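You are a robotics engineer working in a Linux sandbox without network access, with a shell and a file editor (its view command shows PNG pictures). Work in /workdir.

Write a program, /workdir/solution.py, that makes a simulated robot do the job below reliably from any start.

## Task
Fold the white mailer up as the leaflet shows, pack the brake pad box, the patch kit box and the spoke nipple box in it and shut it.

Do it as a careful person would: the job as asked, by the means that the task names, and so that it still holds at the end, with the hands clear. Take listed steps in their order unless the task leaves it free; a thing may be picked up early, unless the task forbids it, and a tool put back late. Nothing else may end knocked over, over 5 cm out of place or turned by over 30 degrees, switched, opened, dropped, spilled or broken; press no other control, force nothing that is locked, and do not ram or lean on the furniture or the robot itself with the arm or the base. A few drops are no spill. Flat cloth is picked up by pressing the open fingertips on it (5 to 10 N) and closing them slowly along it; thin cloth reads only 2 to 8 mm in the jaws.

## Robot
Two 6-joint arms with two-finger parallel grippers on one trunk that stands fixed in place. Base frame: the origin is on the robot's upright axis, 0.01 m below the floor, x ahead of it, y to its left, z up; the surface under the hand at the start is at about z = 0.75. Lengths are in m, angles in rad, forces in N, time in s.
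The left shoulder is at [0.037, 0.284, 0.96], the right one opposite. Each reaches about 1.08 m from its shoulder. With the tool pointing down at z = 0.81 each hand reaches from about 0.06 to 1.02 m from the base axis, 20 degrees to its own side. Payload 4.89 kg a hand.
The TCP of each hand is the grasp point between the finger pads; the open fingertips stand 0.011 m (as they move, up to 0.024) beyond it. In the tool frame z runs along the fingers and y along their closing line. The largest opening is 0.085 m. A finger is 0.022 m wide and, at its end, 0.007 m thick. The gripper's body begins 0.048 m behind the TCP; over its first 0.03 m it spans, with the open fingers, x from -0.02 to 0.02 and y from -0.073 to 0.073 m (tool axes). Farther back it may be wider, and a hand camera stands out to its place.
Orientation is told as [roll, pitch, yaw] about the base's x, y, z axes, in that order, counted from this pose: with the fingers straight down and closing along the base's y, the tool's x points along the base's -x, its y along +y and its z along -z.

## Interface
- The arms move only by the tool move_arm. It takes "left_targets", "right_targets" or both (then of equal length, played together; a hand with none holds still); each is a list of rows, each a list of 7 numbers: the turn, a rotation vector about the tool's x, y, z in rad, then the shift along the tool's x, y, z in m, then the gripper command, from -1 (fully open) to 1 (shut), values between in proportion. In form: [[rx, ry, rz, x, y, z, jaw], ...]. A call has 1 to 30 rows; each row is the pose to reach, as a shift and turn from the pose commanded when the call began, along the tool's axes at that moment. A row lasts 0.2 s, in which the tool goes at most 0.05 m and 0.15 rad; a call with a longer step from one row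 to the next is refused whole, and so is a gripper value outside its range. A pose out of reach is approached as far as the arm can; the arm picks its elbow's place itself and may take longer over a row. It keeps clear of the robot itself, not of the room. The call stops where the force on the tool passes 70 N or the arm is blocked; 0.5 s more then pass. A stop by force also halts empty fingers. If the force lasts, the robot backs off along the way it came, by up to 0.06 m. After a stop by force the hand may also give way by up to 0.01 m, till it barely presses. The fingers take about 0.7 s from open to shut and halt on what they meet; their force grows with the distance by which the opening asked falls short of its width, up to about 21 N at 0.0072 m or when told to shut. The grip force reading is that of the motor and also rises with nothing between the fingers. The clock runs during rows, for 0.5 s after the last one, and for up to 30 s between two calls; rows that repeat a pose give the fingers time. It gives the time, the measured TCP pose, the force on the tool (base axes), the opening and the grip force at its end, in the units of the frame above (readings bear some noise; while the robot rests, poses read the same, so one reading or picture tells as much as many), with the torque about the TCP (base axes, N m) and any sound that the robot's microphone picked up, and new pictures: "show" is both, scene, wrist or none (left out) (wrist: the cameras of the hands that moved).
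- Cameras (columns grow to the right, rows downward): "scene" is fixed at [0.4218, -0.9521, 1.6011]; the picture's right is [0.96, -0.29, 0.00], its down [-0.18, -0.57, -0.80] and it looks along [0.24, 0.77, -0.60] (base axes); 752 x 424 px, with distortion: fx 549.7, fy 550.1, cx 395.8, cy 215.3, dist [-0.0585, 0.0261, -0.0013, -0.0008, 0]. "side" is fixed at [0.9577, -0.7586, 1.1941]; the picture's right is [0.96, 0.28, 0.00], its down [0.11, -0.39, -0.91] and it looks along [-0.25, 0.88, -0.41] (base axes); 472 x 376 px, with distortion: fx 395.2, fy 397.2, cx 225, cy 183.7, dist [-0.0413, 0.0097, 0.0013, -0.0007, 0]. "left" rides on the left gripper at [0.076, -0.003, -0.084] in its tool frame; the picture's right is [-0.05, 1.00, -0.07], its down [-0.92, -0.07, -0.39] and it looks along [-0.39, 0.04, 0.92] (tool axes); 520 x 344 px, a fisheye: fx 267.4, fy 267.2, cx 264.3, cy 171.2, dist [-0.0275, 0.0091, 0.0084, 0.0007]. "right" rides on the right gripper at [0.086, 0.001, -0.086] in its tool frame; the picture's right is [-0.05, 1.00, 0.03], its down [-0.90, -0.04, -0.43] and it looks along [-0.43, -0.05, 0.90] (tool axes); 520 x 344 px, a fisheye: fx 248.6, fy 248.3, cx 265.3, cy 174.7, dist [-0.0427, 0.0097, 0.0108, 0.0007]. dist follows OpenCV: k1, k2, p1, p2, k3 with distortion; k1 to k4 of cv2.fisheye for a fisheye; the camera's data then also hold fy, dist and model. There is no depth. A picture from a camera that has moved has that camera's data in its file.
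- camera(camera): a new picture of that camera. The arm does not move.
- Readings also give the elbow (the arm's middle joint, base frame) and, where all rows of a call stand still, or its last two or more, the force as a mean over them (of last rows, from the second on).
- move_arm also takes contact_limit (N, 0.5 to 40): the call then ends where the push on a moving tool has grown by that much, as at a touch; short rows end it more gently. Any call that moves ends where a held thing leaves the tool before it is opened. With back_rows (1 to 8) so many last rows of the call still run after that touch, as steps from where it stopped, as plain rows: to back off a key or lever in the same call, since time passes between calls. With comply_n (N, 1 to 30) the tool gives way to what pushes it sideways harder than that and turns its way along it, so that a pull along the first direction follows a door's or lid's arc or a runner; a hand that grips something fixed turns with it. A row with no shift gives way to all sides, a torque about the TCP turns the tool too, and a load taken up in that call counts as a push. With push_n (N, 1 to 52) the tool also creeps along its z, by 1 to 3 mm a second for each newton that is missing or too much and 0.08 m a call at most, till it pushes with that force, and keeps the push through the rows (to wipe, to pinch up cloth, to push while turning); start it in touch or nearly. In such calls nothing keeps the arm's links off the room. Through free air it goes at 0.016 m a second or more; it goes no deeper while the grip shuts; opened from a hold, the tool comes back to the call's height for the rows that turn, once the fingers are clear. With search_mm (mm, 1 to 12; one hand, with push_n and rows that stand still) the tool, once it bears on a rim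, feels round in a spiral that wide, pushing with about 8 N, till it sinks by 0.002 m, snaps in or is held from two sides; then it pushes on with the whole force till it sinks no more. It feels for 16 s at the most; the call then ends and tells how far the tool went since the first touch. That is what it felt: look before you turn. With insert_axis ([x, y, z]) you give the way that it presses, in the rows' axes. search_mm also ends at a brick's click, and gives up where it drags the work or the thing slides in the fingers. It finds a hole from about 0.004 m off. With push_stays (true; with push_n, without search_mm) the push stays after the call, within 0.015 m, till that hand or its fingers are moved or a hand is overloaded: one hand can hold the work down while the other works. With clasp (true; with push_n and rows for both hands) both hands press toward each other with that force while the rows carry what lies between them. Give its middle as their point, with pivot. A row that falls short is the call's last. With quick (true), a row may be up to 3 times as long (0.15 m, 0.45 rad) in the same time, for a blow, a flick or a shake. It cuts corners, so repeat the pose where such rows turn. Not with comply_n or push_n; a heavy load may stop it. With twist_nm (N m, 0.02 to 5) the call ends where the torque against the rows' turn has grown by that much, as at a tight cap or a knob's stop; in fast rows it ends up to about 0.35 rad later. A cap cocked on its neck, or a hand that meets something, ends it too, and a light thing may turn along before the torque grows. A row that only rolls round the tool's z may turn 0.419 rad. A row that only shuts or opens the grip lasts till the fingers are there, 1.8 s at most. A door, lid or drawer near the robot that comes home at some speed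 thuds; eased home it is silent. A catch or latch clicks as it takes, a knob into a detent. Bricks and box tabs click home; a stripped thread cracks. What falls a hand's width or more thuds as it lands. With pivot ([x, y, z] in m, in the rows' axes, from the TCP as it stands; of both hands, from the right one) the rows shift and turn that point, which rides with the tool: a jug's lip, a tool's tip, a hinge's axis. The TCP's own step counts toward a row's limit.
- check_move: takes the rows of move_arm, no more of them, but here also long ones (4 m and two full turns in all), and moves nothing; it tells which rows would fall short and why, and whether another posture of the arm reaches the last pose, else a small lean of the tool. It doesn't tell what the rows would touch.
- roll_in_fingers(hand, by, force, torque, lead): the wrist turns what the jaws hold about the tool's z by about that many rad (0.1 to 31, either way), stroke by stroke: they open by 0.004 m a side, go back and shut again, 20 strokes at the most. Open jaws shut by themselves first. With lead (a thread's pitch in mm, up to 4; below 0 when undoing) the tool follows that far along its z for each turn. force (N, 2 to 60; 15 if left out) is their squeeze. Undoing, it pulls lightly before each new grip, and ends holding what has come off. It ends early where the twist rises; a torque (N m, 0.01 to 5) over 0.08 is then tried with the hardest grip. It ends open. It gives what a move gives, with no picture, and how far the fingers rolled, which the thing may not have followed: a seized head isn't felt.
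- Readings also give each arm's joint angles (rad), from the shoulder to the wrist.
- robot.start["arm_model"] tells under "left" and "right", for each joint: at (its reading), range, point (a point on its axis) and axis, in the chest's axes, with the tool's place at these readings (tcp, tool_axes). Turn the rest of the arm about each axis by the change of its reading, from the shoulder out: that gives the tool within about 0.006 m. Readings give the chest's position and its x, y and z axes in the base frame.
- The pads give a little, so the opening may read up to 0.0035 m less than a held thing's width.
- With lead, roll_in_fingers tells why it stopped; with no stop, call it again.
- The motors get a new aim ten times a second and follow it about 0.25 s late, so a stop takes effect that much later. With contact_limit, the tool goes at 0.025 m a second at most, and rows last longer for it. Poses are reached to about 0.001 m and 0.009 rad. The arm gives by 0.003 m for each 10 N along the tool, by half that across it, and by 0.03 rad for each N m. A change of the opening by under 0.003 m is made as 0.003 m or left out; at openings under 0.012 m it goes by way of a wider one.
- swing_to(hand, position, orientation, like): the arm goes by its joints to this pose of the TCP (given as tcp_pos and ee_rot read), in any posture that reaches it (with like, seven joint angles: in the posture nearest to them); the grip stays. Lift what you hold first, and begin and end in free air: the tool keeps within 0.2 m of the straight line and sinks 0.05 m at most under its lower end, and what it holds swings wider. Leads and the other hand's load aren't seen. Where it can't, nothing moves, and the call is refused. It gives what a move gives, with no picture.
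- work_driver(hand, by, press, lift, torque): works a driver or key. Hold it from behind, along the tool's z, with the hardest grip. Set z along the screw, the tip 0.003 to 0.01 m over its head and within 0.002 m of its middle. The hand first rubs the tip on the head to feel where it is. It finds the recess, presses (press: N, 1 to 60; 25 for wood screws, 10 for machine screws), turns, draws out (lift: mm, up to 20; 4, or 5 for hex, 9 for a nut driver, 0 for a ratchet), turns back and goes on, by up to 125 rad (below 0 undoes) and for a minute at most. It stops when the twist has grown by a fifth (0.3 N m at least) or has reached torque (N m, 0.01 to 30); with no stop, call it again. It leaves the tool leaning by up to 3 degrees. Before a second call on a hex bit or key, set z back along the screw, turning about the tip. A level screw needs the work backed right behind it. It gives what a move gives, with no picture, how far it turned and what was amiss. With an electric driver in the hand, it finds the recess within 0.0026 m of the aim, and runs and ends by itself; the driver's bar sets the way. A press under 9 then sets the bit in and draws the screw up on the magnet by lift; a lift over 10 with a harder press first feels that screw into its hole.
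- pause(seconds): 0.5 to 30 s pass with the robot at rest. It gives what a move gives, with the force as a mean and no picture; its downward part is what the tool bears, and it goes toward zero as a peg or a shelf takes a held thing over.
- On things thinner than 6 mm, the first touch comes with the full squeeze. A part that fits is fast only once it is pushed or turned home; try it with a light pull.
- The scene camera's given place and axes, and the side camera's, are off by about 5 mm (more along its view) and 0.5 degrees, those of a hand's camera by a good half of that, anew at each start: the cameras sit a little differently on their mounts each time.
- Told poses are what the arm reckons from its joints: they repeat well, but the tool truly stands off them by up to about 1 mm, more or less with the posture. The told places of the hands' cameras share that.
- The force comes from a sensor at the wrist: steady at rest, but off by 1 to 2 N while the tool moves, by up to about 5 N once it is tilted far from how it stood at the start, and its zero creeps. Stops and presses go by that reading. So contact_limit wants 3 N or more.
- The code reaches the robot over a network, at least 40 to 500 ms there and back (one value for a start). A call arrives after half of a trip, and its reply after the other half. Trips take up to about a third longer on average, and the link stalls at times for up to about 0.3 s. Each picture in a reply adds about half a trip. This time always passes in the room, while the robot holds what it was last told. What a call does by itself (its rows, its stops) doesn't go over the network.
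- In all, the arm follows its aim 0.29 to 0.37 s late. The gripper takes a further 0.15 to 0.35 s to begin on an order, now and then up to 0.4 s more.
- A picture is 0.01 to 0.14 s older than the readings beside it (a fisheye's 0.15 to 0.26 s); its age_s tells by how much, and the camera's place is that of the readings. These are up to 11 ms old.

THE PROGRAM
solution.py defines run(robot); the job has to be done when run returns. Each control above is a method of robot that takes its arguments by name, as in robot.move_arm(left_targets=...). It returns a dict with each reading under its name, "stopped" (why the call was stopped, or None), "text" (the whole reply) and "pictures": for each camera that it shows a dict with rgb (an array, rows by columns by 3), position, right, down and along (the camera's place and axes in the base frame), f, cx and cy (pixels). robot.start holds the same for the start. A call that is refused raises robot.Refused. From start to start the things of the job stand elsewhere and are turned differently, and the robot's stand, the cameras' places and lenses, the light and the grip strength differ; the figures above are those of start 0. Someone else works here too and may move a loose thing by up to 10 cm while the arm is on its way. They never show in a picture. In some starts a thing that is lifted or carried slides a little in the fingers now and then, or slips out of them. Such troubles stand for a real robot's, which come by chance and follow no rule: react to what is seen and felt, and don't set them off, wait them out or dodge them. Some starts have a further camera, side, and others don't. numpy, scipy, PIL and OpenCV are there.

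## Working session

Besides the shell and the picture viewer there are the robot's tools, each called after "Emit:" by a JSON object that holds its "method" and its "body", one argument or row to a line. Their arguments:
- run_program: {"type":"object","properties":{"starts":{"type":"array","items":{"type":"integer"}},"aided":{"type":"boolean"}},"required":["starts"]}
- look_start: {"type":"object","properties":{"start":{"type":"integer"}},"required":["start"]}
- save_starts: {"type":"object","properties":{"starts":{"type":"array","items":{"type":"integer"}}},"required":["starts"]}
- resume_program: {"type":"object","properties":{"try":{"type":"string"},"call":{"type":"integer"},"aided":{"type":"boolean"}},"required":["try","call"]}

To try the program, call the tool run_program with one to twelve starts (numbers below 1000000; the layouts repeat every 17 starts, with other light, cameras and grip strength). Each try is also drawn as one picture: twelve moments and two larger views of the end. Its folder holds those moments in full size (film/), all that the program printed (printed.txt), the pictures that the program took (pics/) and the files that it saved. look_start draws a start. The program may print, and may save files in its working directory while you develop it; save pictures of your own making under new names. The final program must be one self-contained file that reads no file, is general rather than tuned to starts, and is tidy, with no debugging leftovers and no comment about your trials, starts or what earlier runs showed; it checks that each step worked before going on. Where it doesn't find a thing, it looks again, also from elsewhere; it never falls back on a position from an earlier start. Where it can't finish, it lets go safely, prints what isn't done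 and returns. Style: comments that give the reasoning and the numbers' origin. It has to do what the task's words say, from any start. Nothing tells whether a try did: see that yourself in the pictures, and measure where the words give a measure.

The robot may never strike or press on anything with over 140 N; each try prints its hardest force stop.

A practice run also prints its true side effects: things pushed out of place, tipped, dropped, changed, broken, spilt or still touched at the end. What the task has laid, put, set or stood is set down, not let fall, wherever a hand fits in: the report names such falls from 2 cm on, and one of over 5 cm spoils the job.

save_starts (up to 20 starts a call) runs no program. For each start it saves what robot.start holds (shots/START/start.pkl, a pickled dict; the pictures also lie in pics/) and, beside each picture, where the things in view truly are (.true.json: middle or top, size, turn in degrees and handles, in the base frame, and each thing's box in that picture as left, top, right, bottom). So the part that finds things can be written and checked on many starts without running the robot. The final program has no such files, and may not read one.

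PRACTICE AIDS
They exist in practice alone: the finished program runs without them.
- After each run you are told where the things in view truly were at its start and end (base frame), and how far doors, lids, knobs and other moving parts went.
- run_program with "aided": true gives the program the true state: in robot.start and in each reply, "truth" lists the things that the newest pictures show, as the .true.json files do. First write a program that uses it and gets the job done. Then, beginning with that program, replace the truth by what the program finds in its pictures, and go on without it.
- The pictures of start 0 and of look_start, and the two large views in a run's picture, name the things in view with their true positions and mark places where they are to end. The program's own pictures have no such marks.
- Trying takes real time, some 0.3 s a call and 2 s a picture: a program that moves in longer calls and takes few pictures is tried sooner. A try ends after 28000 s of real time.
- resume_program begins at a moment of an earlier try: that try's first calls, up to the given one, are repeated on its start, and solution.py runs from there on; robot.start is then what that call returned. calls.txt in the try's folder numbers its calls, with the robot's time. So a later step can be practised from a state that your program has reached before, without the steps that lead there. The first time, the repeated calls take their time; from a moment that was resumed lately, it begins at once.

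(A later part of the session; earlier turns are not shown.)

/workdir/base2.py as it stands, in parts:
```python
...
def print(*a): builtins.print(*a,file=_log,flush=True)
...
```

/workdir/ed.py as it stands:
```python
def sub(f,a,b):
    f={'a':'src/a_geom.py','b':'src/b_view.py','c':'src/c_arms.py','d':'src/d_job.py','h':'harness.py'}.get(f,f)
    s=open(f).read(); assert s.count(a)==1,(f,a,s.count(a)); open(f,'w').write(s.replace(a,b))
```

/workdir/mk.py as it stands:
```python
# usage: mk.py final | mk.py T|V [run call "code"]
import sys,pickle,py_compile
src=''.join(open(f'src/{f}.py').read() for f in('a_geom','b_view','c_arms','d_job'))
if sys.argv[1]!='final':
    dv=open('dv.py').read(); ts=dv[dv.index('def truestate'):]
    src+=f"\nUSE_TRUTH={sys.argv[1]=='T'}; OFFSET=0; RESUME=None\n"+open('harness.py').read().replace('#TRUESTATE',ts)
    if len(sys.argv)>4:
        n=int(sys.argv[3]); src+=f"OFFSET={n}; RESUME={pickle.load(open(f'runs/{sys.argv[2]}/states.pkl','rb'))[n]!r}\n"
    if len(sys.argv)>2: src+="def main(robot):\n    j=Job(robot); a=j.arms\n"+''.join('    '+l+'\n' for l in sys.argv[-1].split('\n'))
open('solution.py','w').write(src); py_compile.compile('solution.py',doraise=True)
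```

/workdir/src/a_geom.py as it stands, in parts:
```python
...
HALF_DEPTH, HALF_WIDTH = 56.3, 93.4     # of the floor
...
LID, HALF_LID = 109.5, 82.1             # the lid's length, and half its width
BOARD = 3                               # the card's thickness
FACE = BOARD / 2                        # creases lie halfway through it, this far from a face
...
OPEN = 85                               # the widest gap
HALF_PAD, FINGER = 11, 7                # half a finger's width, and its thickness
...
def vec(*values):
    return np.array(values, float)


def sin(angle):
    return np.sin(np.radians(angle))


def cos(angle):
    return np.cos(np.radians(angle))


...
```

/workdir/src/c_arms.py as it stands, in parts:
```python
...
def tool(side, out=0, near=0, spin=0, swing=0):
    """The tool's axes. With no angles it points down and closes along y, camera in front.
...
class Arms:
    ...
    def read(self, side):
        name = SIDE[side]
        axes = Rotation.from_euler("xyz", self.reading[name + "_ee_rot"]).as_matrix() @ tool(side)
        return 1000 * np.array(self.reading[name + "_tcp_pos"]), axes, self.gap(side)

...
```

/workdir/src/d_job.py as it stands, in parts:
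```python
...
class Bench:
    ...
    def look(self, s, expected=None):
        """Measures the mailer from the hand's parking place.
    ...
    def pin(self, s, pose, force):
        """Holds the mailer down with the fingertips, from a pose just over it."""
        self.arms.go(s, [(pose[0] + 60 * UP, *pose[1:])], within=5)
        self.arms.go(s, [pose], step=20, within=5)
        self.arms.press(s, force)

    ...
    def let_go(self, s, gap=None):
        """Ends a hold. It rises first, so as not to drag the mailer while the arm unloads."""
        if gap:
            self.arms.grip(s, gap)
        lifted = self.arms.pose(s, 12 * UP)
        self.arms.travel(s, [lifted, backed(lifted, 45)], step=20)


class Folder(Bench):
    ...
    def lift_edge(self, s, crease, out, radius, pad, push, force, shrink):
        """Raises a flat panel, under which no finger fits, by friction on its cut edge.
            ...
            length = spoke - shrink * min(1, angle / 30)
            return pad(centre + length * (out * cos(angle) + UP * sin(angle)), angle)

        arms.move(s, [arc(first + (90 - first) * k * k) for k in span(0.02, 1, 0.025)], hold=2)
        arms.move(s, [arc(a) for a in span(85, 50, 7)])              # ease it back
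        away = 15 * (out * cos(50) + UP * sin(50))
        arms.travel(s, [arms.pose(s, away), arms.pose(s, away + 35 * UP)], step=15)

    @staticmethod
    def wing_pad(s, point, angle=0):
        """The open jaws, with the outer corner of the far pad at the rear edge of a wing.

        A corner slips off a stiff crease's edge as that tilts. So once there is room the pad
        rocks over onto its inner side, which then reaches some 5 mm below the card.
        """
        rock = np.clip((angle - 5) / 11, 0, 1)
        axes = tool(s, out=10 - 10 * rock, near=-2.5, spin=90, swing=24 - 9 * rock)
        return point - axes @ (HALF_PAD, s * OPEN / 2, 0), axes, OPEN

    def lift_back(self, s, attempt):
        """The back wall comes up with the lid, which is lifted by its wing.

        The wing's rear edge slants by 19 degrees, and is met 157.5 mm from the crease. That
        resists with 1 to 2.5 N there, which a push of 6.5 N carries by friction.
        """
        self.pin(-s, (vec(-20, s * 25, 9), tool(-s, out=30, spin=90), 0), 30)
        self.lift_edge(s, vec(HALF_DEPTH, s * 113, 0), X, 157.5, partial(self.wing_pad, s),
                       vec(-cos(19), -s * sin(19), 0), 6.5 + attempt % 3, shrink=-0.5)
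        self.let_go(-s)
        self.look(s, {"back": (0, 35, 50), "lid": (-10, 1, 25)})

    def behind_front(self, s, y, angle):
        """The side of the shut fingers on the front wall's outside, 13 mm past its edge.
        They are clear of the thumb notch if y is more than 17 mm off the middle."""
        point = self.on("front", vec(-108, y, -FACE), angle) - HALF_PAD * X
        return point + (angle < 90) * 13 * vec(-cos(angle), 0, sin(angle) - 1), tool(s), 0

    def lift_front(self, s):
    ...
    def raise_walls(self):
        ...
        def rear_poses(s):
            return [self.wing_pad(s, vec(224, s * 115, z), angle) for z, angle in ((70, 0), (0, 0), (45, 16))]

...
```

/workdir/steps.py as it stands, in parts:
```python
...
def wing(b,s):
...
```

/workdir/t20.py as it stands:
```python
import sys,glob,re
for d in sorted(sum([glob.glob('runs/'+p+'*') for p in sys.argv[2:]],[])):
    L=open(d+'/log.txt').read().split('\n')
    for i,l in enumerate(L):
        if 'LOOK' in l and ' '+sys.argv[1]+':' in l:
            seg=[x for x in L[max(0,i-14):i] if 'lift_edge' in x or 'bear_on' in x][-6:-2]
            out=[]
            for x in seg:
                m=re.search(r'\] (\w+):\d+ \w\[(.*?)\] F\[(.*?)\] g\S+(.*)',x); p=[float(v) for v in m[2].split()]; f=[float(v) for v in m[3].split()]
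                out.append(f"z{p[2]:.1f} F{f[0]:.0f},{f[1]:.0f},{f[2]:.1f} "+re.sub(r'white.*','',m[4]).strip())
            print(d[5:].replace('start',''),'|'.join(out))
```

```bash
cd /workdir && python3 t20.py lift_back 051 054 065 | cut -c1-220; W=170 ./lg 066_start592219 0 | grep -v -E "travel" | head -60
```

```text
051_17 z2.8 F2,1,2.7 |z3.0 F8,1,1.3 |z5.0 F9,0,-0.1 |z166.7 F2,4,8.5 B=80 Lid=14 lW=4
051_20 z3.8 F3,3,0.9 |z3.7 F8,2,-0.3 |z5.3 F8,2,-0.9 |z163.7 F1,0,-0.4 B=3
051_20 z3.9 F6,3,0.1 |z4.3 F11,2,-0.1 |z5.9 F11,2,-0.6 |z163.1 F2,1,0.8 B=84 Lid=10 lW=4
051_21 z2.5 F4,-2,1.6 |z2.5 F7,-3,1.0 |z4.4 F8,-4,-0.8 |z166.1 F1,-5,7.1 B=82 Lid=13 rW=5
051_23 z2.7 F2,-0,3.0 |z2.6 F7,-0,1.8 |z4.8 F9,-0,-0.8 |z166.2 F2,-6,7.5 B=80 Lid=14 rW=6
051_24 z4.8 F4,0,3.0 |z4.9 F8,-2,2.1 |z6.9 F9,-3,-0.2 |z165.0 F2,-0,2.1 B=84 Lid=10 rW=4
051_25 z2.8 F-0,-0,2.2 |z3.0 F6,3,0.9 |z5.4 F6,3,-0.7 |z166.9 F2,2,6.4 B=80 Lid=13 lW=5
051_26 z3.3 F3,-2,1.4 |z3.5 F9,-2,-0.1 |z5.2 F10,-2,-0.8 |z165.2 F2,-5,7.0 B=82 Lid=13 rW=5
051_27 z3.8 F5,1,1.6 |z3.7 F9,3,1.1 |z5.1 F10,4,-0.6 |z164.4 F0,1,0.0 
051_27 z3.7 F4,0,1.6 |z3.6 F10,4,1.0 |z5.2 F11,4,-0.2 |z164.1 F1,0,-0.4 B=2
051_27 z3.7 F5,3,2.2 |z3.8 F9,4,1.5 |z5.8 F10,4,0.3 |z164.1 F2,0,0.5 B=84 Lid=10 lW=4
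051_29 z2.2 F3,1,3.3 |z2.3 F10,1,2.4 |z4.2 F9,3,0.3 |z166.4 F2,5,8.4 B=80 Lid=14 lW=4
051_30 z2.6 F4,1,3.2 |z2.7 F12,2,-0.3 |z4.5 F11,4,-0.3 |z165.1 F2,4,6.2 B=81 Lid=13 lW=5
051_31 z3.2 F5,-0,2.0 |z3.1 F7,-1,1.5 |z5.6 F9,-0,-0.9 |z163.9 F-0,0,-0.5 
051_31 z3.6 F4,-1,-0.2 |z3.9 F11,-1,0.0 |z6.6 F11,-1,-0.3 |z163.0 F0,0,-0.3 B=6
051_31 z3.3 F5,0,2.4 |z3.3 F11,-0,1.0 |z5.3 F11,-1,-0.1 |z166.4 F1,-5,7.6 B=80 Lid=16 rW=4
051_32 z4.6 F2,-2,2.1 |z4.5 F7,-3,1.0 |z6.7 F8,-3,0.7 |z164.8 F2,-2,3.4 B=84 Lid=10 rW=4
054_592219 z3.4 F0,1,1.6 |z3.2 F4,-1,1.6 |z3.3 F9,-3,0.5 |z4.8 F8,-4,-0.2 
054_592219 z3.5 F-0,0,3.4 |z3.2 F4,-0,3.9 |z3.5 F10,-3,0.9 |z4.9 F10,-3,0.0 
054_592219 z3.6 F-0,-0,4.0 |z3.4 F3,-1,3.4 |z3.5 F10,-3,0.0 |z4.6 F10,-3,-0.1 
054_592219 z3.6 F1,-1,2.5 |z3.4 F3,-1,1.7 |z3.7 F7,-1,1.0 |z5.5 F8,-1,0.3 
054_592219 z3.8 F1,-1,2.7 |z4.0 F4,-1,1.7 |z4.4 F9,-3,0.9 |z5.7 F10,-3,0.6 
054_828126 z2.0 F0,-0,0.3 TOUCH|z1.7 F-1,-0,2.8 |z1.3 F8,-2,0.5 |z3.7 F7,-2,-0.1 
065_592219 z47.2 F7,-4,0.5 B=10 Lid=10|z63.3 F7,-2,0.9 B=13 Lid=13|z77.6 F0,-0,0.1 B=1 Lid=0|z95.2 F-0,0,-0.1 
065_592219 z47.8 F8,-3,1.2 B=10 Lid=9|z63.5 F7,-3,1.0 B=14 Lid=12|z78.2 F7,-3,1.6 B=18 Lid=15|z95.5 F0,0,-0.1 B=3 Lid=3
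065_592219 z48.4 F8,-4,1.2 B=10 Lid=13|z63.6 F7,-3,1.5 B=13 Lid=16|z77.3 F4,-3,1.1 B=17 Lid=19|z95.8 F3,-1,0.1 B=24 Lid=21
[33] main:1645 r[163.8 -95.7 63.1] F[6.3 -2. 0.9] g85.6/0 B=13 Lid=13 rW=3 
RESULT 22 [6.3 -2. 0.9] 13.4 12.7 2.8 [220. -92.3 1.1] [np.float64(19.2), np.float64(31.4), np.float64(0.0), np.float64(100.5), np.float64(129.6)]
[34] main:1645 r[163.5 -95.7 64.4] F[6.4 -3.3 1. ] g85.6/1 
RESULT 22.5 [6.4 -3.3 1. ] 13.7 12.8 2.8 [220.3 -92.3 1.3] [np.float64(19.2), np.float64(31.2), np.float64(0.0), np.float64(100.6), np.float64(129.5)]
[35] main:1645 r[162.9 -95.8 65.9] F[5.9 -3.4 0.8] g85.2/1 
RESULT 23 [5.9 -3.4 0.8] 14.3 12.9 2.8 [220.2 -92.4 1. ] [np.float64(19.2), np.float64(31.0), np.float64(0.0), np.float64(100.6), np.float64(129.3)]
[36] main:1645 r[162.3 -95.6 66.8] F[6.1 -3.3 0.7] g85.6/1 
RESULT 23.5 [6.1 -3.3 0.7] 14.4 13.2 2.8 [220.2 -92.3 1.4] [np.float64(19.2), np.float64(30.9), np.float64(0.0), np.float64(100.7), np.float64(129.3)]
[37] main:1645 r[161.6 -95.7 68.2] F[5.7 -3.3 0.7] g85.6/1 B=15 
RESULT 24 [5.7 -3.3 0.7] 14.8 13.5 2.8 [220.2 -92.3 1.2] [np.float64(19.2), np.float64(30.7), np.float64(0.0), np.float64(100.8), np.float64(129.1)]
[38] main:1645 r[161.2 -95.6 69.4] F[6. -3.3 1. ] g85.6/0 
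RESULT 24.5 [6. -3.3 1. ] 15.1 13.7 2.8 [220.3 -92.3 1.3] [np.float64(19.2), np.float64(30.5), np.float64(0.0), np.float64(100.8), np.float64(129.0)]
[39] main:1645 r[160.4 -95.6 70.9] F[5.5 -3.3 1.1] g85.6/1 
RESULT 25 [5.5 -3.3 1.1] 15.6 13.7 2.8 [220.2 -92.3 1.6] [np.float64(19.2), np.float64(30.3), np.float64(0.0), np.float64(100.9), np.float64(128.9)]
[40] main:1645 r[160. -95.6 71.6] F[5.5 -2.7 0.9] g85.2/1 
RESULT 25.5 [5.5 -2.7 0.9] 15.9 13.6 2.8 [220.2 -92.3 1.7] [np.float64(19.2), np.float64(30.2), np.float64(0.0), np.float64(101.0), np.float64(128.8)]
[41] main:1645 r[157.4 -94.4 72.4] F[-0. -0.2 0.3] g85.2/0 B=2 Lid=0 rW=1 
RESULT 26 [-0. -0.2 0.3] 2.3 0.5 0.9 [204.3 -91.8 62.3] [np.float64(19.2), np.float64(30.0), np.float64(0.0), np.float64(101.1), np.float64(128.4)]
[42] main:1645 r[156.2 -94.8 74.9] F[0.1 0. 0.3] g85.2/0 
RESULT 27 [0.1 0. 0.3] 2.3 0.5 0.9 [203.3 -92.1 64.8] [np.float64(19.1), np.float64(29.6), np.float64(0.0), np.float64(101.2), np.float64(128.2)]
[43] main:1645 r[155.2 -94.4 77.3] F[-0.6 -0.1 0.3] g85.2/0 
RESULT 28 [-0.6 -0.1 0.3] 2.3 0.5 0.9 [202.3 -91.8 67.3] [np.float64(19.1), np.float64(29.3), np.float64(0.0), np.float64(101.3), np.float64(128.0)]
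[44] main:1645 r[153.6 -94.8 79.5] F[-0.3 0.1 0.4] g85.2/0 
RESULT 29 [-0.3 0.1 0.4] 2.3 0.5 0.9 [200.9 -92.2 69.5] [np.float64(19.1), np.float64(28.9), np.float64(0.0), np.float64(101.5), np.float64(127.8)]
[45] main:1645 r[152.2 -94.6 81.8] F[0.1 -0.1 0. ] g85.2/0 
RESULT 30 [0.1 -0.1 0. ] 2.3 0.5 0.9 [199.6 -92.1 71.9] [np.float64(19.1), np.float64(28.6), np.float64(0.0), np.float64(101.6), np.float64(127.6)]
[46] main:1645 r[149.7 -94.6 87.3] F[-0.4 -0.2 0. ] g85.2/0 
RESULT 32 [-0.4 -0.2 0. ] 2.3 0.5 0.9 [197.4 -92.1 77.5] [np.float64(19.0), np.float64(27.8), np.float64(0.0), np.float64(101.9), np.float64(127.0)]
```

```bash
cd /workdir
python3 - <<'EOF'
from ed import sub
s=open('src/d_job.py').read()
a=s[s.index('    @staticmethod\n    def wing_pad'):s.index('        self.let_go(-s)\n        self.look(s, {"back": (0, 35, 50)')]
b='''    @staticmethod
    def wing_pad(s, point, angle=0):
        """The open jaws, with the inner corner of the far pad at the rear edge of a wing.

        That corner slips off a stiff blank as the edge tilts. So once there is room, the pad
        dips its outer side 5 mm below the card, and then turns till that side bears instead.
        """
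        dip, swing = np.interp(angle, (3, 9), (0, 14)), np.interp(angle, (9, 15), (10, 24))
        axes = tool(s, out=dip, near=-2.5, spin=90, swing=swing)
        relief = 2 * HALF_PAD * max(sin(swing - WING_SLANT), 0) * X
        return point + relief - axes @ (-HALF_PAD, s * OPEN / 2, 0), axes, OPEN

    def lift_back(self, s, attempt):
        """The back wall comes up with the lid, which is lifted by its wing.

        The wing's rear edge is met 164.4 mm from the crease. That resists with 1 to 2.5 N
        there, which a push of 6.5 N carries by friction.
        """
        self.pin(-s, (vec(-20, s * 25, 9), tool(-s, out=30, spin=90), 0), 30)
        self.lift_edge(s, vec(HALF_DEPTH, s * 92, 0), X, 164.4, partial(self.wing_pad, s),
                       vec(-cos(WING_SLANT), -s * sin(WING_SLANT), 0), 6.5 + attempt % 3, shrink=-0.5)
'''
sub('d',a,b)
sub('a',"BOARD = 3 ","WING_SLANT = 19                         # of the rear edge of the lid's wings\nBOARD = 3 ")
sub('d',"vec(224, s * 115, z), angle) for z, angle in ((70, 0), (0, 0), (45, 16))","vec(230, s * 94, z), angle) for z, angle in ((70, 0), (0, 0), (40, 15))")
EOF
python3 mk.py V 054_start592219 17 "j.lift_back(-1,0)"
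```

```text
(no output)
```

Emit:
{"method": "resume_program", "body": {
  "try": "054_start592219",
  "call": 17,
  "aided": true
}}

```text
start 592219: the program ran to its end; ended at 83 s after 17 calls; force stops 0; side effects: none; picture: runs/068_start592219/film.png
truly, at the start (base frame, m): white mailer middle [0.395, -0.101, 0.744], turned -58.0 degrees; brake pad box middle [0.42, 0.211, 0.75], turned -86.0 degrees; white mailer inside top [0.398, -0.099, 0.745], turned -58.0 degrees; patch kit box middle [0.381, -0.386, 0.751], turned -85.0 degrees; spoke nipple box middle [0.473, -0.386, 0.75], turned -131.0 degrees; white mailer tuck flap middle [0.615, 0.037, 0.744], turned to -0.0 degrees (shut 90.0, open 0.0); white mailer lid middle [0.544, -0.008, 0.744], turned to -0.0 degrees (shut 90.0, open 0.0); white mailer right lid wing middle [0.601, -0.098, 0.744], turned to 0.0 degrees (shut 90.0, open 0.0); white mailer left lid wing middle [0.488, 0.082, 0.744], turned to 0.0 degrees (shut 90.0, open 0.0); white mailer back wall middle [0.47, -0.054, 0.744], turned to -0.0 degrees (shut 90.0, open 0.0); white mailer right back ear middle [0.53, -0.152, 0.744], turned to 0.0 degrees (shut 90.0, open 0.0); white mailer left back ear middle [0.408, 0.043, 0.744], turned to 0.0 degrees (shut 90.0, open 0.0); mailer leaflet middle [0.826, -0.138, 0.875], turned -98.0 degrees; white mailer right outer wall middle [0.461, -0.208, 0.744], turned to -0.0 degrees (shut 90.0, open 0.0); orange t-shirt middle [0.565, -0.674, 0.772], its own corners (two of the hem, then the upper outer ends) [[0.49, -0.644, 0.744], [0.55, -0.701, 0.747], [0.543, -0.757, 0.743], [0.521, -0.579, 0.743]], the middle of its top edge [0.659, -0.71, 0.751], 18% lying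 open; white mailer left outer wall middle [0.328, 0.006, 0.744], turned to -0.0 degrees (shut 90.0, open 0.0)
truly, at the end (base frame, m): white mailer middle [0.394, -0.101, 0.744], turned -58.0 degrees; brake pad box middle [0.42, 0.211, 0.75], turned -86.0 degrees; white mailer inside top [0.398, -0.099, 0.745], turned -58.0 degrees; patch kit box middle [0.381, -0.386, 0.751], turned -85.0 degrees; spoke nipple box middle [0.473, -0.386, 0.75], turned -131.0 degrees; white mailer front wall middle [0.319, -0.148, 0.744], turned to 0.0 degrees (shut 90.0, open 0.0); white mailer back wall middle [0.465, -0.058, 0.763], turned to 35.9 degrees (shut 90.0, open 0.0); white mailer left outer wall middle [0.328, 0.005, 0.744], turned to 0.0 degrees (shut 90.0, open 0.0); white mailer left front ear middle [0.259, -0.05, 0.744], turned to 0.0 degrees (shut 90.0, open 0.0); white mailer right outer wall middle [0.461, -0.208, 0.744], turned to 0.0 degrees (shut 90.0, open 0.0); white mailer left back ear middle [0.403, 0.039, 0.762], turned to 0.0 degrees (shut 90.0, open 0.0); white mailer right front ear middle [0.381, -0.245, 0.744], turned to 0.0 degrees (shut 90.0, open 0.0); white mailer right back ear middle [0.525, -0.156, 0.762], turned to 0.0 degrees (shut 90.0, open 0.0); white mailer left wall top middle [0.309, 0.036, 0.744], turned to -0.0 degrees (shut 90.0, open 0.0); white mailer lid middle [0.525, -0.02, 0.815], turned to 0.5 degrees (shut 90.0, open 0.0); white mailer right wall top middle [0.48, -0.239, 0.744], turned to -0.0 degrees (shut 90.0, open 0.0)
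truly, parts that move: white mailer tuck flap turns from 90 (shut) to 0 (open) degrees: -0 at the start, -0 to -0 on the way, -0 at the end; white mailer lid turns from 90 (shut) to 0 (open) degrees: -0 at the start, -0 to 12.7 on the way, 0.5 at the end; white mailer right lid wing turns from 90 (shut) to 0 (open) degrees: 0 at the start, 0 to 10.9 on the way, 1.3 at the end; white mailer left lid wing turns from 90 (shut) to 0 (open) degrees: 0 at the start, 0 to 0 on the way, 0 at the end; white mailer back wall turns from 90 (shut) to 0 (open) degrees: -0 at the start, -0 to 86.1 on the way, 35.9 at the end; white mailer right back ear turns from 90 (shut) to 0 (open) degrees: 0 at the start, 0 to 0 on the way, 0 at the end; white mailer left back ear turns from 90 (shut) to 0 (open) degrees: 0 at the start, 0 to 0 on the way, 0 at the end; white mailer right outer wall turns from 90 (shut) to 0 (open) degrees: -0 at the start, -0 to -0 on the way, 0 at the end
```

```bash
cd /workdir
cp -r src old/src_ctx10a; python3 mk.py V; python3 - <<'EOF'
import random
random.seed(69)
print([20,27,31]+[random.randrange(1000,58000)*17+l for l in (7,9,10,6,8,12,4,13,14)])
EOF
```

```text
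[20, 27, 31, 779321, 58557, 123770, 909846, 202954, 91285, 691173, 400941, 382480]
```

Emit:
{"method": "run_program", "body": {
  "starts": [20,27,31,779321,58557,123770,909846,202954,91285,691173,400941,382480],
  "aided": true
}}

```text
start 20: the program ran to its end; ended at 830 s after 364 calls; force stops 0; side effects: none; picture: runs/069_start20/film.png
truly, at the start (base frame, m): white mailer middle [0.581, 0.047, 0.738], turned -93.0 degrees; brake pad box middle [0.728, 0.329, 0.745], turned 144.0 degrees; white mailer inside top [0.585, 0.047, 0.74], turned -93.0 degrees; patch kit box middle [0.55, -0.242, 0.745], turned -144.0 degrees; spoke nipple box middle [0.624, -0.326, 0.745], turned -118.0 degrees; white mailer left inner wall middle [0.59, 0.244, 0.738], turned to 0.0 degrees (shut 90.0, open 0.0); white mailer left wall top middle [0.588, 0.209, 0.738], turned to 0.0 degrees (shut 90.0, open 0.0); white mailer left outer wall middle [0.587, 0.173, 0.738], turned to -0.0 degrees (shut 90.0, open 0.0); white mailer left front ear middle [0.499, 0.166, 0.738], turned to -0.0 degrees (shut 90.0, open 0.0); white mailer left back ear middle [0.674, 0.158, 0.738], turned to 0.0 degrees (shut 90.0, open 0.0); white mailer left lid wing middle [0.762, 0.145, 0.738], turned to 0.0 degrees (shut 90.0, open 0.0); white mailer front wall middle [0.492, 0.051, 0.738], turned to -0.0 degrees (shut 90.0, open 0.0); white mailer back wall middle [0.67, 0.043, 0.738], turned to -0.0 degrees (shut 90.0, open 0.0); white mailer right inner wall middle [0.572, -0.15, 0.738], turned to 0.0 degrees (shut 90.0, open 0.0); white mailer right wall top middle [0.573, -0.115, 0.738], turned to 0.0 degrees (shut 90.0, open 0.0); white mailer lid middle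 [0.757, 0.039, 0.738], turned to -0.0 degrees (shut 90.0, open 0.0)
truly, at the end (base frame, m): white mailer middle [0.587, 0.047, 0.738], turned -89.0 degrees; brake pad box middle [0.588, 0.097, 0.748], turned -178.0 degrees; white mailer inside top [0.591, 0.047, 0.74], turned -89.0 degrees; patch kit box middle [0.592, -0.003, 0.748], turned -178.0 degrees; spoke nipple box middle [0.591, 0.047, 0.748], turned -178.0 degrees; white mailer right wall top middle [0.589, -0.043, 0.803], turned to 92.8 degrees (shut 90.0, open 0.0); white mailer left wall top middle [0.585, 0.137, 0.803], turned to 92.8 degrees (shut 90.0, open 0.0); white mailer right front ear middle [0.558, -0.044, 0.77], turned to 89.5 degrees (shut 90.0, open 0.0); white mailer right outer wall middle [0.589, -0.046, 0.771], turned to 89.6 degrees (shut 90.0, open 0.0); white mailer left outer wall middle [0.585, 0.141, 0.771], turned to 89.6 degrees (shut 90.0, open 0.0); white mailer left front ear middle [0.553, 0.137, 0.77], turned to 89.5 degrees (shut 90.0, open 0.0); white mailer right lid wing middle [0.59, -0.035, 0.777], turned to 89.1 degrees (shut 90.0, open 0.0); white mailer left lid wing middle [0.586, 0.13, 0.777], turned to 89.1 degrees (shut 90.0, open 0.0); white mailer right inner wall middle [0.589, -0.039, 0.771], turned to 86.5 degrees (shut 90.0, open 0.0); white mailer left inner wall middle [0.585, 0.134, 0.771], turned to 86.5 degrees (shut 90.0, open 0.0); white mailer left back ear middle [0.616, 0.138, 0.769], turned to 89.5 degrees (shut 90.0, open 0.0)
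truly, parts that move: white mailer left inner wall turns from 90 (shut) to 0 (open) degrees: 0 at the start, 0 to 110.3 on the way, 86.5 at the end; white mailer left wall top turns from 90 (shut) to 0 (open) degrees: 0 at the start, 0 to 99 on the way, 92.8 at the end; white mailer left outer wall turns from 90 (shut) to 0 (open) degrees: -0 at the start, -0 to 90.4 on the way, 89.6 at the end; white mailer left front ear turns from 90 (shut) to 0 (open) degrees: -0 at the start, -24.7 to 160 on the way, 89.5 at the end; white mailer left back ear turns from 90 (shut) to 0 (open) degrees: 0 at the start, -34.3 to 155.9 on the way, 89.5 at the end; white mailer left lid wing turns from 90 (shut) to 0 (open) degrees: 0 at the start, -0.2 to 164.1 on the way, 89.1 at the end; white mailer front wall turns from 90 (shut) to 0 (open) degrees: -0 at the start, -0 to 146.9 on the way, 89.3 at the end; white mailer back wall turns from 90 (shut) to 0 (open) degrees: -0 at the start, -0 to 91.2 on the way, 91.1 at the end
The mailer is folded, packed and shut.

start 27: the program ran to its end; ended at 904 s after 373 calls; force stops 0; side effects: none; picture: runs/069_start27/film.png
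truly, at the start (base frame, m): white mailer middle [0.377, 0.022, 0.742], turned -54.0 degrees; brake pad box middle [0.361, 0.431, 0.749], turned -29.0 degrees; white mailer inside top [0.38, 0.024, 0.744], turned -54.0 degrees; patch kit box middle [0.435, -0.257, 0.749], turned -90.0 degrees; spoke nipple box middle [0.528, -0.222, 0.749], turned -95.0 degrees; white mailer left lid wing middle [0.458, 0.211, 0.742], turned to 0.0 degrees (shut 90.0, open 0.0); white mailer tuck flap middle [0.588, 0.174, 0.742], turned to -0.0 degrees (shut 90.0, open 0.0); white mailer lid middle [0.52, 0.125, 0.742], turned to -0.0 degrees (shut 90.0, open 0.0); orange t-shirt middle [0.664, -0.486, 0.771], its own corners (two of the hem, then the upper outer ends) [[0.586, -0.468, 0.742], [0.654, -0.515, 0.745], [0.655, -0.572, 0.742], [0.606, -0.399, 0.742]], the middle of its top edge [0.763, -0.507, 0.75], 18% lying open; white mailer left back ear middle [0.381, 0.167, 0.742], turned to 0.0 degrees (shut 90.0, open 0.0); white mailer back wall middle [0.449, 0.074, 0.742], turned to -0.0 degrees (shut 90.0, open 0.0); white mailer right lid wing middle [0.582, 0.04, 0.742], turned to 0.0 degrees (shut 90.0, open 0.0); white mailer left outer wall middle [0.303, 0.124, 0.742], turned to -0.0 degrees (shut 90.0, open 0.0); white mailer right inner wall middle [0.492, -0.138, 0.742], turned to 0.0 degrees (shut 90.0, open 0.0); white mailer left wall top middle [0.282, 0.153, 0.742], turned to -0.0 degrees (shut 90.0, open 0.0); white mailer right back ear middle [0.515, -0.02, 0.742], turned to 0.0 degrees (shut 90.0, open 0.0)
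truly, at the end (base frame, m): white mailer middle [0.526, 0.063, 0.742], turned -92.0 degrees; brake pad box middle [0.53, 0.114, 0.752], turned -2.0 degrees; white mailer inside top [0.53, 0.063, 0.744], turned -92.0 degrees; patch kit box middle [0.528, 0.008, 0.752], turned 178.0 degrees; spoke nipple box middle [0.53, 0.061, 0.752], turned 178.0 degrees; white mailer right wall top middle [0.523, -0.027, 0.807], turned to 91.8 degrees (shut 90.0, open 0.0); white mailer left wall top middle [0.529, 0.153, 0.807], turned to 93.5 degrees (shut 90.0, open 0.0); white mailer left front ear middle [0.497, 0.154, 0.774], turned to 89.5 degrees (shut 90.0, open 0.0); white mailer right outer wall middle [0.523, -0.03, 0.775], turned to 89.6 degrees (shut 90.0, open 0.0); white mailer right front ear middle [0.491, -0.026, 0.774], turned to 89.5 degrees (shut 90.0, open 0.0); white mailer left outer wall middle [0.529, 0.157, 0.775], turned to 89.6 degrees (shut 90.0, open 0.0); white mailer right lid wing middle [0.524, -0.019, 0.781], turned to 89.2 degrees (shut 90.0, open 0.0); white mailer left lid wing middle [0.529, 0.145, 0.781], turned to 89.1 degrees (shut 90.0, open 0.0); white mailer right inner wall middle [0.523, -0.023, 0.775], turned to 87.6 degrees (shut 90.0, open 0.0); white mailer left inner wall middle [0.528, 0.149, 0.775], turned to 85.9 degrees (shut 90.0, open 0.0); white mailer right back ear middle [0.554, -0.028, 0.773], turned to 89.5 degrees (shut 90.0, open 0.0)
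truly, parts that move: white mailer left lid wing turns from 90 (shut) to 0 (open) degrees: 0 at the start, -0.5 to 164.3 on the way, 89.1 at the end; white mailer tuck flap turns from 90 (shut) to 0 (open) degrees: -0 at the start, -1.4 to 119 on the way, 88.4 at the end; white mailer lid turns from 90 (shut) to 0 (open) degrees: -0 at the start, -60.7 to 91.2 on the way, 91.2 at the end; white mailer left back ear turns from 90 (shut) to 0 (open) degrees: 0 at the start, -41.4 to 155.7 on the way, 89.5 at the end; white mailer back wall turns from 90 (shut) to 0 (open) degrees: -0 at the start, -0 to 92.4 on the way, 91.1 at the end; white mailer right lid wing turns from 90 (shut) to 0 (open) degrees: 0 at the start, 0 to 163.3 on the way, 89.2 at the end; white mailer left outer wall turns from 90 (shut) to 0 (open) degrees: -0 at the start, -0 to 90.4 on the way, 89.6 at the end; white mailer right inner wall turns from 90 (shut) to 0 (open) degrees: 0 at the start, 0 to 109.5 on the way, 87.6 at the end
The mailer is folded, packed and shut.

start 31: the program ran to its end; ended at 886 s after 367 calls; force stops 0; side effects: none; picture: runs/069_start31/film.png
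truly, at the start (base frame, m): white mailer middle [0.733, -0.02, 0.749], turned -94.0 degrees; brake pad box middle [0.799, 0.28, 0.757], turned 174.0 degrees; white mailer inside top [0.737, -0.02, 0.751], turned -94.0 degrees; patch kit box middle [0.801, -0.29, 0.756], turned -120.0 degrees; spoke nipple box middle [0.881, -0.245, 0.755], turned -109.0 degrees; white mailer right inner wall middle [0.719, -0.217, 0.749], turned to 0.0 degrees (shut 90.0, open 0.0); white mailer left inner wall middle [0.748, 0.177, 0.749], turned to 0.0 degrees (shut 90.0, open 0.0); white mailer right wall top middle [0.721, -0.181, 0.749], turned to 0.0 degrees (shut 90.0, open 0.0); white mailer right front ear middle [0.637, -0.128, 0.749], turned to -0.0 degrees (shut 90.0, open 0.0); white mailer left wall top middle [0.745, 0.141, 0.749], turned to 0.0 degrees (shut 90.0, open 0.0); white mailer left front ear middle [0.654, 0.101, 0.749], turned to -0.0 degrees (shut 90.0, open 0.0); white mailer right outer wall middle [0.724, -0.146, 0.749], turned to -0.0 degrees (shut 90.0, open 0.0); white mailer left outer wall middle [0.742, 0.106, 0.749], turned to -0.0 degrees (shut 90.0, open 0.0); white mailer right back ear middle [0.812, -0.141, 0.749], turned to 0.0 degrees (shut 90.0, open 0.0); white mailer left back ear middle [0.829, 0.088, 0.749], turned to 0.0 degrees (shut 90.0, open 0.0); white mailer front wall middle [0.645, -0.014, 0.749], turned to 0.0 degrees (shut 90.0, open 0.0)
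truly, at the end (base frame, m): white mailer middle [0.736, 0.002, 0.749], turned -90.0 degrees; brake pad box middle [0.738, 0.052, 0.76], turned -179.0 degrees; white mailer inside top [0.74, 0.002, 0.751], turned -90.0 degrees; patch kit box middle [0.739, -0.048, 0.759], turned -180.0 degrees; spoke nipple box middle [0.74, 0.001, 0.758], turned -180.0 degrees; white mailer left wall top middle [0.736, 0.092, 0.814], turned to 91.6 degrees (shut 90.0, open 0.0); white mailer right wall top middle [0.736, -0.089, 0.814], turned to 93.0 degrees (shut 90.0, open 0.0); white mailer left front ear middle [0.704, 0.092, 0.781], turned to 89.5 degrees (shut 90.0, open 0.0); white mailer right front ear middle [0.704, -0.089, 0.781], turned to 89.5 degrees (shut 90.0, open 0.0); white mailer left outer wall middle [0.736, 0.095, 0.782], turned to 89.6 degrees (shut 90.0, open 0.0); white mailer right outer wall middle [0.736, -0.092, 0.782], turned to 89.6 degrees (shut 90.0, open 0.0); white mailer left lid wing middle [0.737, 0.084, 0.788], turned to 89.1 degrees (shut 90.0, open 0.0); white mailer right lid wing middle [0.737, -0.08, 0.788], turned to 91.3 degrees (shut 90.0, open 0.0); white mailer left inner wall middle [0.736, 0.088, 0.782], turned to 87.8 degrees (shut 90.0, open 0.0); white mailer right inner wall middle [0.736, -0.085, 0.782], turned to 86.3 degrees (shut 90.0, open 0.0); white mailer left back ear middle [0.766, 0.092, 0.78], turned to 89.5 degrees (shut 90.0, open 0.0)
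truly, parts that move: white mailer right inner wall turns from 90 (shut) to 0 (open) degrees: 0 at the start, 0 to 100.4 on the way, 86.3 at the end; white mailer left inner wall turns from 90 (shut) to 0 (open) degrees: 0 at the start, 0 to 99.9 on the way, 87.8 at the end; white mailer right wall top turns from 90 (shut) to 0 (open) degrees: 0 at the start, 0 to 99.3 on the way, 93 at the end; white mailer right front ear turns from 90 (shut) to 0 (open) degrees: -0 at the start, -26.1 to 161.3 on the way, 89.5 at the end; white mailer left wall top turns from 90 (shut) to 0 (open) degrees: 0 at the start, -0.7 to 98.3 on the way, 91.6 at the end; white mailer left front ear turns from 90 (shut) to 0 (open) degrees: -0 at the start, -26.1 to 160.3 on the way, 89.5 at the end; white mailer right outer wall turns from 90 (shut) to 0 (open) degrees: -0 at the start, -0 to 90.4 on the way, 89.6 at the end; white mailer left outer wall turns from 90 (shut) to 0 (open) degrees: -0 at the start, -0.2 to 90.4 on the way, 89.6 at the end
The mailer is folded, packed and shut.

start 779321: the program ran to its end; ended at 1060 s after 443 calls; force stops 3, the hardest at 84 N; side effects: none; picture: runs/069_start779321/film.png
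truly, at the start (base frame, m): white mailer middle [0.395, -0.101, 0.744], turned -58.0 degrees; brake pad box middle [0.42, 0.211, 0.75], turned -86.0 degrees; white mailer inside top [0.398, -0.099, 0.745], turned -58.0 degrees; patch kit box middle [0.381, -0.386, 0.751], turned -85.0 degrees; spoke nipple box middle [0.473, -0.386, 0.75], turned -131.0 degrees; white mailer lid middle [0.544, -0.008, 0.744], turned to -0.0 degrees (shut 90.0, open 0.0); white mailer tuck flap middle [0.615, 0.037, 0.744], turned to -0.0 degrees (shut 90.0, open 0.0); white mailer left lid wing middle [0.488, 0.082, 0.744], turned to 0.0 degrees (shut 90.0, open 0.0); white mailer back wall middle [0.47, -0.054, 0.744], turned to -0.0 degrees (shut 90.0, open 0.0); white mailer right lid wing middle [0.601, -0.098, 0.744], turned to 0.0 degrees (shut 90.0, open 0.0); white mailer left back ear middle [0.408, 0.043, 0.744], turned to 0.0 degrees (shut 90.0, open 0.0); white mailer right back ear middle [0.53, -0.152, 0.744], turned to 0.0 degrees (shut 90.0, open 0.0); white mailer right inner wall middle [0.499, -0.268, 0.744], turned to 0.0 degrees (shut 90.0, open 0.0); white mailer right wall top middle [0.48, -0.238, 0.744], turned to 0.0 degrees (shut 90.0, open 0.0); mailer leaflet middle [0.826, -0.138, 0.875], turned -98.0 degrees; white mailer left outer wall middle [0.328, 0.006, 0.744], turned to -0.0 degrees (shut 90.0, open 0.0)
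truly, at the end (base frame, m): white mailer middle [0.551, -0.007, 0.744], turned -75.0 degrees; brake pad box middle [0.524, 0.039, 0.753], turned 15.0 degrees; white mailer inside top [0.554, -0.006, 0.745], turned -75.0 degrees; patch kit box middle [0.551, -0.063, 0.754], turned -165.0 degrees; spoke nipple box middle [0.529, -0.016, 0.753], turned -165.0 degrees; white mailer left lid wing middle [0.526, 0.072, 0.819], turned to 88.3 degrees (shut 90.0, open 0.0); white mailer tuck flap middle [0.51, -0.018, 0.898], turned to -43.5 degrees (shut 90.0, open 0.0); white mailer left wall top middle [0.527, 0.08, 0.809], turned to 93.3 degrees (shut 90.0, open 0.0); white mailer right lid wing middle [0.569, -0.088, 0.819], turned to 88.3 degrees (shut 90.0, open 0.0); white mailer right wall top middle [0.574, -0.094, 0.809], turned to 92.1 degrees (shut 90.0, open 0.0); white mailer left outer wall middle [0.526, 0.083, 0.777], turned to 89.6 degrees (shut 90.0, open 0.0); white mailer right front ear middle [0.544, -0.102, 0.775], turned to 89.5 degrees (shut 90.0, open 0.0); white mailer left back ear middle [0.557, 0.088, 0.775], turned to 89.5 degrees (shut 90.0, open 0.0); white mailer left inner wall middle [0.528, 0.076, 0.777], turned to 86.1 degrees (shut 90.0, open 0.0); white mailer left front ear middle [0.496, 0.072, 0.775], turned to 89.5 degrees (shut 90.0, open 0.0); white mailer right outer wall middle [0.575, -0.097, 0.777], turned to 89.6 degrees (shut 90.0, open 0.0)
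truly, parts that move: white mailer lid turns from 90 (shut) to 0 (open) degrees: -0 at the start, -57.4 to 91.5 on the way, 56 at the end; white mailer tuck flap turns from 90 (shut) to 0 (open) degrees: -0 at the start, -91.6 to 116.8 on the way, -43.5 at the end; white mailer left lid wing turns from 90 (shut) to 0 (open) degrees: 0 at the start, -0.6 to 163.6 on the way, 88.3 at the end; white mailer back wall turns from 90 (shut) to 0 (open) degrees: -0 at the start, -0 to 92.4 on the way, 90.8 at the end; white mailer right lid wing turns from 90 (shut) to 0 (open) degrees: 0 at the start, -0.7 to 163.3 on the way, 88.3 at the end; white mailer left back ear turns from 90 (shut) to 0 (open) degrees: 0 at the start, -27.8 to 156.2 on the way, 89.5 at the end; white mailer right back ear turns from 90 (shut) to 0 (open) degrees: 0 at the start, -27.8 to 157.5 on the way, 89.5 at the end; white mailer right inner wall turns from 90 (shut) to 0 (open) degrees: 0 at the start, 0 to 109 on the way, 87.2 at the end
Stopped, because shutting the lid didn't work. Not done: shutting it

start 58557: the program ran to its end; ended at 890 s after 381 calls; force stops 0; side effects: none; picture: runs/069_start58557/film.png
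truly, at the start (base frame, m): white mailer middle [0.372, -0.033, 0.742], turned -94.0 degrees; brake pad box middle [0.349, 0.379, 0.749], turned 102.0 degrees; white mailer inside top [0.376, -0.033, 0.744], turned -94.0 degrees; patch kit box middle [0.448, -0.253, 0.749], turned -88.0 degrees; spoke nipple box middle [0.556, -0.275, 0.749], turned -67.0 degrees; white mailer left lid wing middle [0.556, 0.059, 0.742], turned to 0.0 degrees (shut 90.0, open 0.0); white mailer left back ear middle [0.468, 0.075, 0.742], turned to 0.0 degrees (shut 90.0, open 0.0); orange t-shirt middle [0.665, -0.503, 0.771], its own corners (two of the hem, then the upper outer ends) [[0.586, -0.487, 0.743], [0.656, -0.532, 0.746], [0.659, -0.589, 0.742], [0.603, -0.418, 0.742]], the middle of its top edge [0.765, -0.52, 0.75], 18% lying open; white mailer lid middle [0.548, -0.046, 0.742], turned to -0.0 degrees (shut 90.0, open 0.0); white mailer left wall top middle [0.385, 0.129, 0.742], turned to 0.0 degrees (shut 90.0, open 0.0); white mailer left inner wall middle [0.387, 0.164, 0.742], turned to 0.0 degrees (shut 90.0, open 0.0); white mailer left outer wall middle [0.382, 0.093, 0.742], turned to -0.0 degrees (shut 90.0, open 0.0); white mailer right lid wing middle [0.54, -0.152, 0.742], turned to 0.0 degrees (shut 90.0, open 0.0); mailer leaflet middle [0.816, 0.109, 0.874], turned -100.0 degrees; white mailer back wall middle [0.461, -0.04, 0.742], turned to -0.0 degrees (shut 90.0, open 0.0); white mailer tuck flap middle [0.631, -0.053, 0.742], turned to -0.0 degrees (shut 90.0, open 0.0)
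truly, at the end (base frame, m): white mailer middle [0.522, 0.05, 0.742], turned -90.0 degrees; brake pad box middle [0.524, 0.104, 0.752], turned 179.0 degrees; white mailer inside top [0.526, 0.05, 0.744], turned -90.0 degrees; patch kit box middle [0.525, -0.002, 0.752], turned -180.0 degrees; spoke nipple box middle [0.525, 0.05, 0.752], turned -180.0 degrees; white mailer left wall top middle [0.521, 0.14, 0.807], turned to 93.2 degrees (shut 90.0, open 0.0); white mailer right wall top middle [0.522, -0.041, 0.807], turned to 92.9 degrees (shut 90.0, open 0.0); white mailer left front ear middle [0.489, 0.139, 0.774], turned to 89.5 degrees (shut 90.0, open 0.0); white mailer right front ear middle [0.49, -0.041, 0.774], turned to 89.5 degrees (shut 90.0, open 0.0); white mailer left outer wall middle [0.521, 0.143, 0.775], turned to 89.6 degrees (shut 90.0, open 0.0); white mailer right outer wall middle [0.522, -0.044, 0.775], turned to 89.6 degrees (shut 90.0, open 0.0); white mailer left lid wing middle [0.522, 0.132, 0.781], turned to 89.1 degrees (shut 90.0, open 0.0); white mailer right lid wing middle [0.523, -0.033, 0.781], turned to 89.1 degrees (shut 90.0, open 0.0); white mailer left inner wall middle [0.521, 0.136, 0.775], turned to 86.1 degrees (shut 90.0, open 0.0); white mailer right inner wall middle [0.522, -0.037, 0.775], turned to 86.4 degrees (shut 90.0, open 0.0); white mailer left back ear middle [0.552, 0.14, 0.773], turned to 89.5 degrees (shut 90.0, open 0.0)
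truly, parts that move: white mailer left lid wing turns from 90 (shut) to 0 (open) degrees: 0 at the start, -0.2 to 163.9 on the way, 89.1 at the end; white mailer left back ear turns from 90 (shut) to 0 (open) degrees: 0 at the start, -35.9 to 152.3 on the way, 89.5 at the end; white mailer lid turns from 90 (shut) to 0 (open) degrees: -0 at the start, -59.5 to 91.3 on the way, 91.3 at the end; white mailer left wall top turns from 90 (shut) to 0 (open) degrees: 0 at the start, -0.7 to 98.9 on the way, 93.2 at the end; white mailer left inner wall turns from 90 (shut) to 0 (open) degrees: 0 at the start, 0 to 99.1 on the way, 86.1 at the end; white mailer left outer wall turns from 90 (shut) to 0 (open) degrees: -0 at the start, -0.1 to 90.4 on the way, 89.6 at the end; white mailer right lid wing turns from 90 (shut) to 0 (open) degrees: 0 at the start, -0.7 to 163.6 on the way, 89.1 at the end; white mailer back wall turns from 90 (shut) to 0 (open) degrees: -0 at the start, -0 to 92.4 on the way, 91.1 at the end
The mailer is folded, packed and shut.

start 123770: the program ran to its end; ended at 850 s after 369 calls; force stops 0; side effects: none; picture: runs/069_start123770/film.png
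truly, at the start (base frame, m): white mailer middle [0.377, 0.022, 0.742], turned -54.0 degrees; brake pad box middle [0.361, 0.431, 0.749], turned -29.0 degrees; white mailer inside top [0.38, 0.024, 0.744], turned -54.0 degrees; patch kit box middle [0.435, -0.257, 0.749], turned -90.0 degrees; spoke nipple box middle [0.528, -0.222, 0.749], turned -95.0 degrees; white mailer tuck flap middle [0.588, 0.174, 0.742], turned to -0.0 degrees (shut 90.0, open 0.0); white mailer left lid wing middle [0.458, 0.211, 0.742], turned to 0.0 degrees (shut 90.0, open 0.0); white mailer lid middle [0.52, 0.125, 0.742], turned to -0.0 degrees (shut 90.0, open 0.0); orange t-shirt middle [0.664, -0.486, 0.771], its own corners (two of the hem, then the upper outer ends) [[0.586, -0.468, 0.742], [0.654, -0.515, 0.745], [0.655, -0.572, 0.742], [0.606, -0.399, 0.742]], the middle of its top edge [0.763, -0.507, 0.75], 18% lying open; white mailer left back ear middle [0.381, 0.167, 0.742], turned to 0.0 degrees (shut 90.0, open 0.0); white mailer back wall middle [0.449, 0.074, 0.742], turned to -0.0 degrees (shut 90.0, open 0.0); white mailer right inner wall middle [0.492, -0.138, 0.742], turned to 0.0 degrees (shut 90.0, open 0.0); white mailer right lid wing middle [0.582, 0.04, 0.742], turned to 0.0 degrees (shut 90.0, open 0.0); white mailer right wall top middle [0.472, -0.109, 0.742], turned to 0.0 degrees (shut 90.0, open 0.0); mailer leaflet middle [0.832, 0.045, 0.873], turned -102.0 degrees; white mailer right back ear middle [0.515, -0.02, 0.742], turned to 0.0 degrees (shut 90.0, open 0.0)
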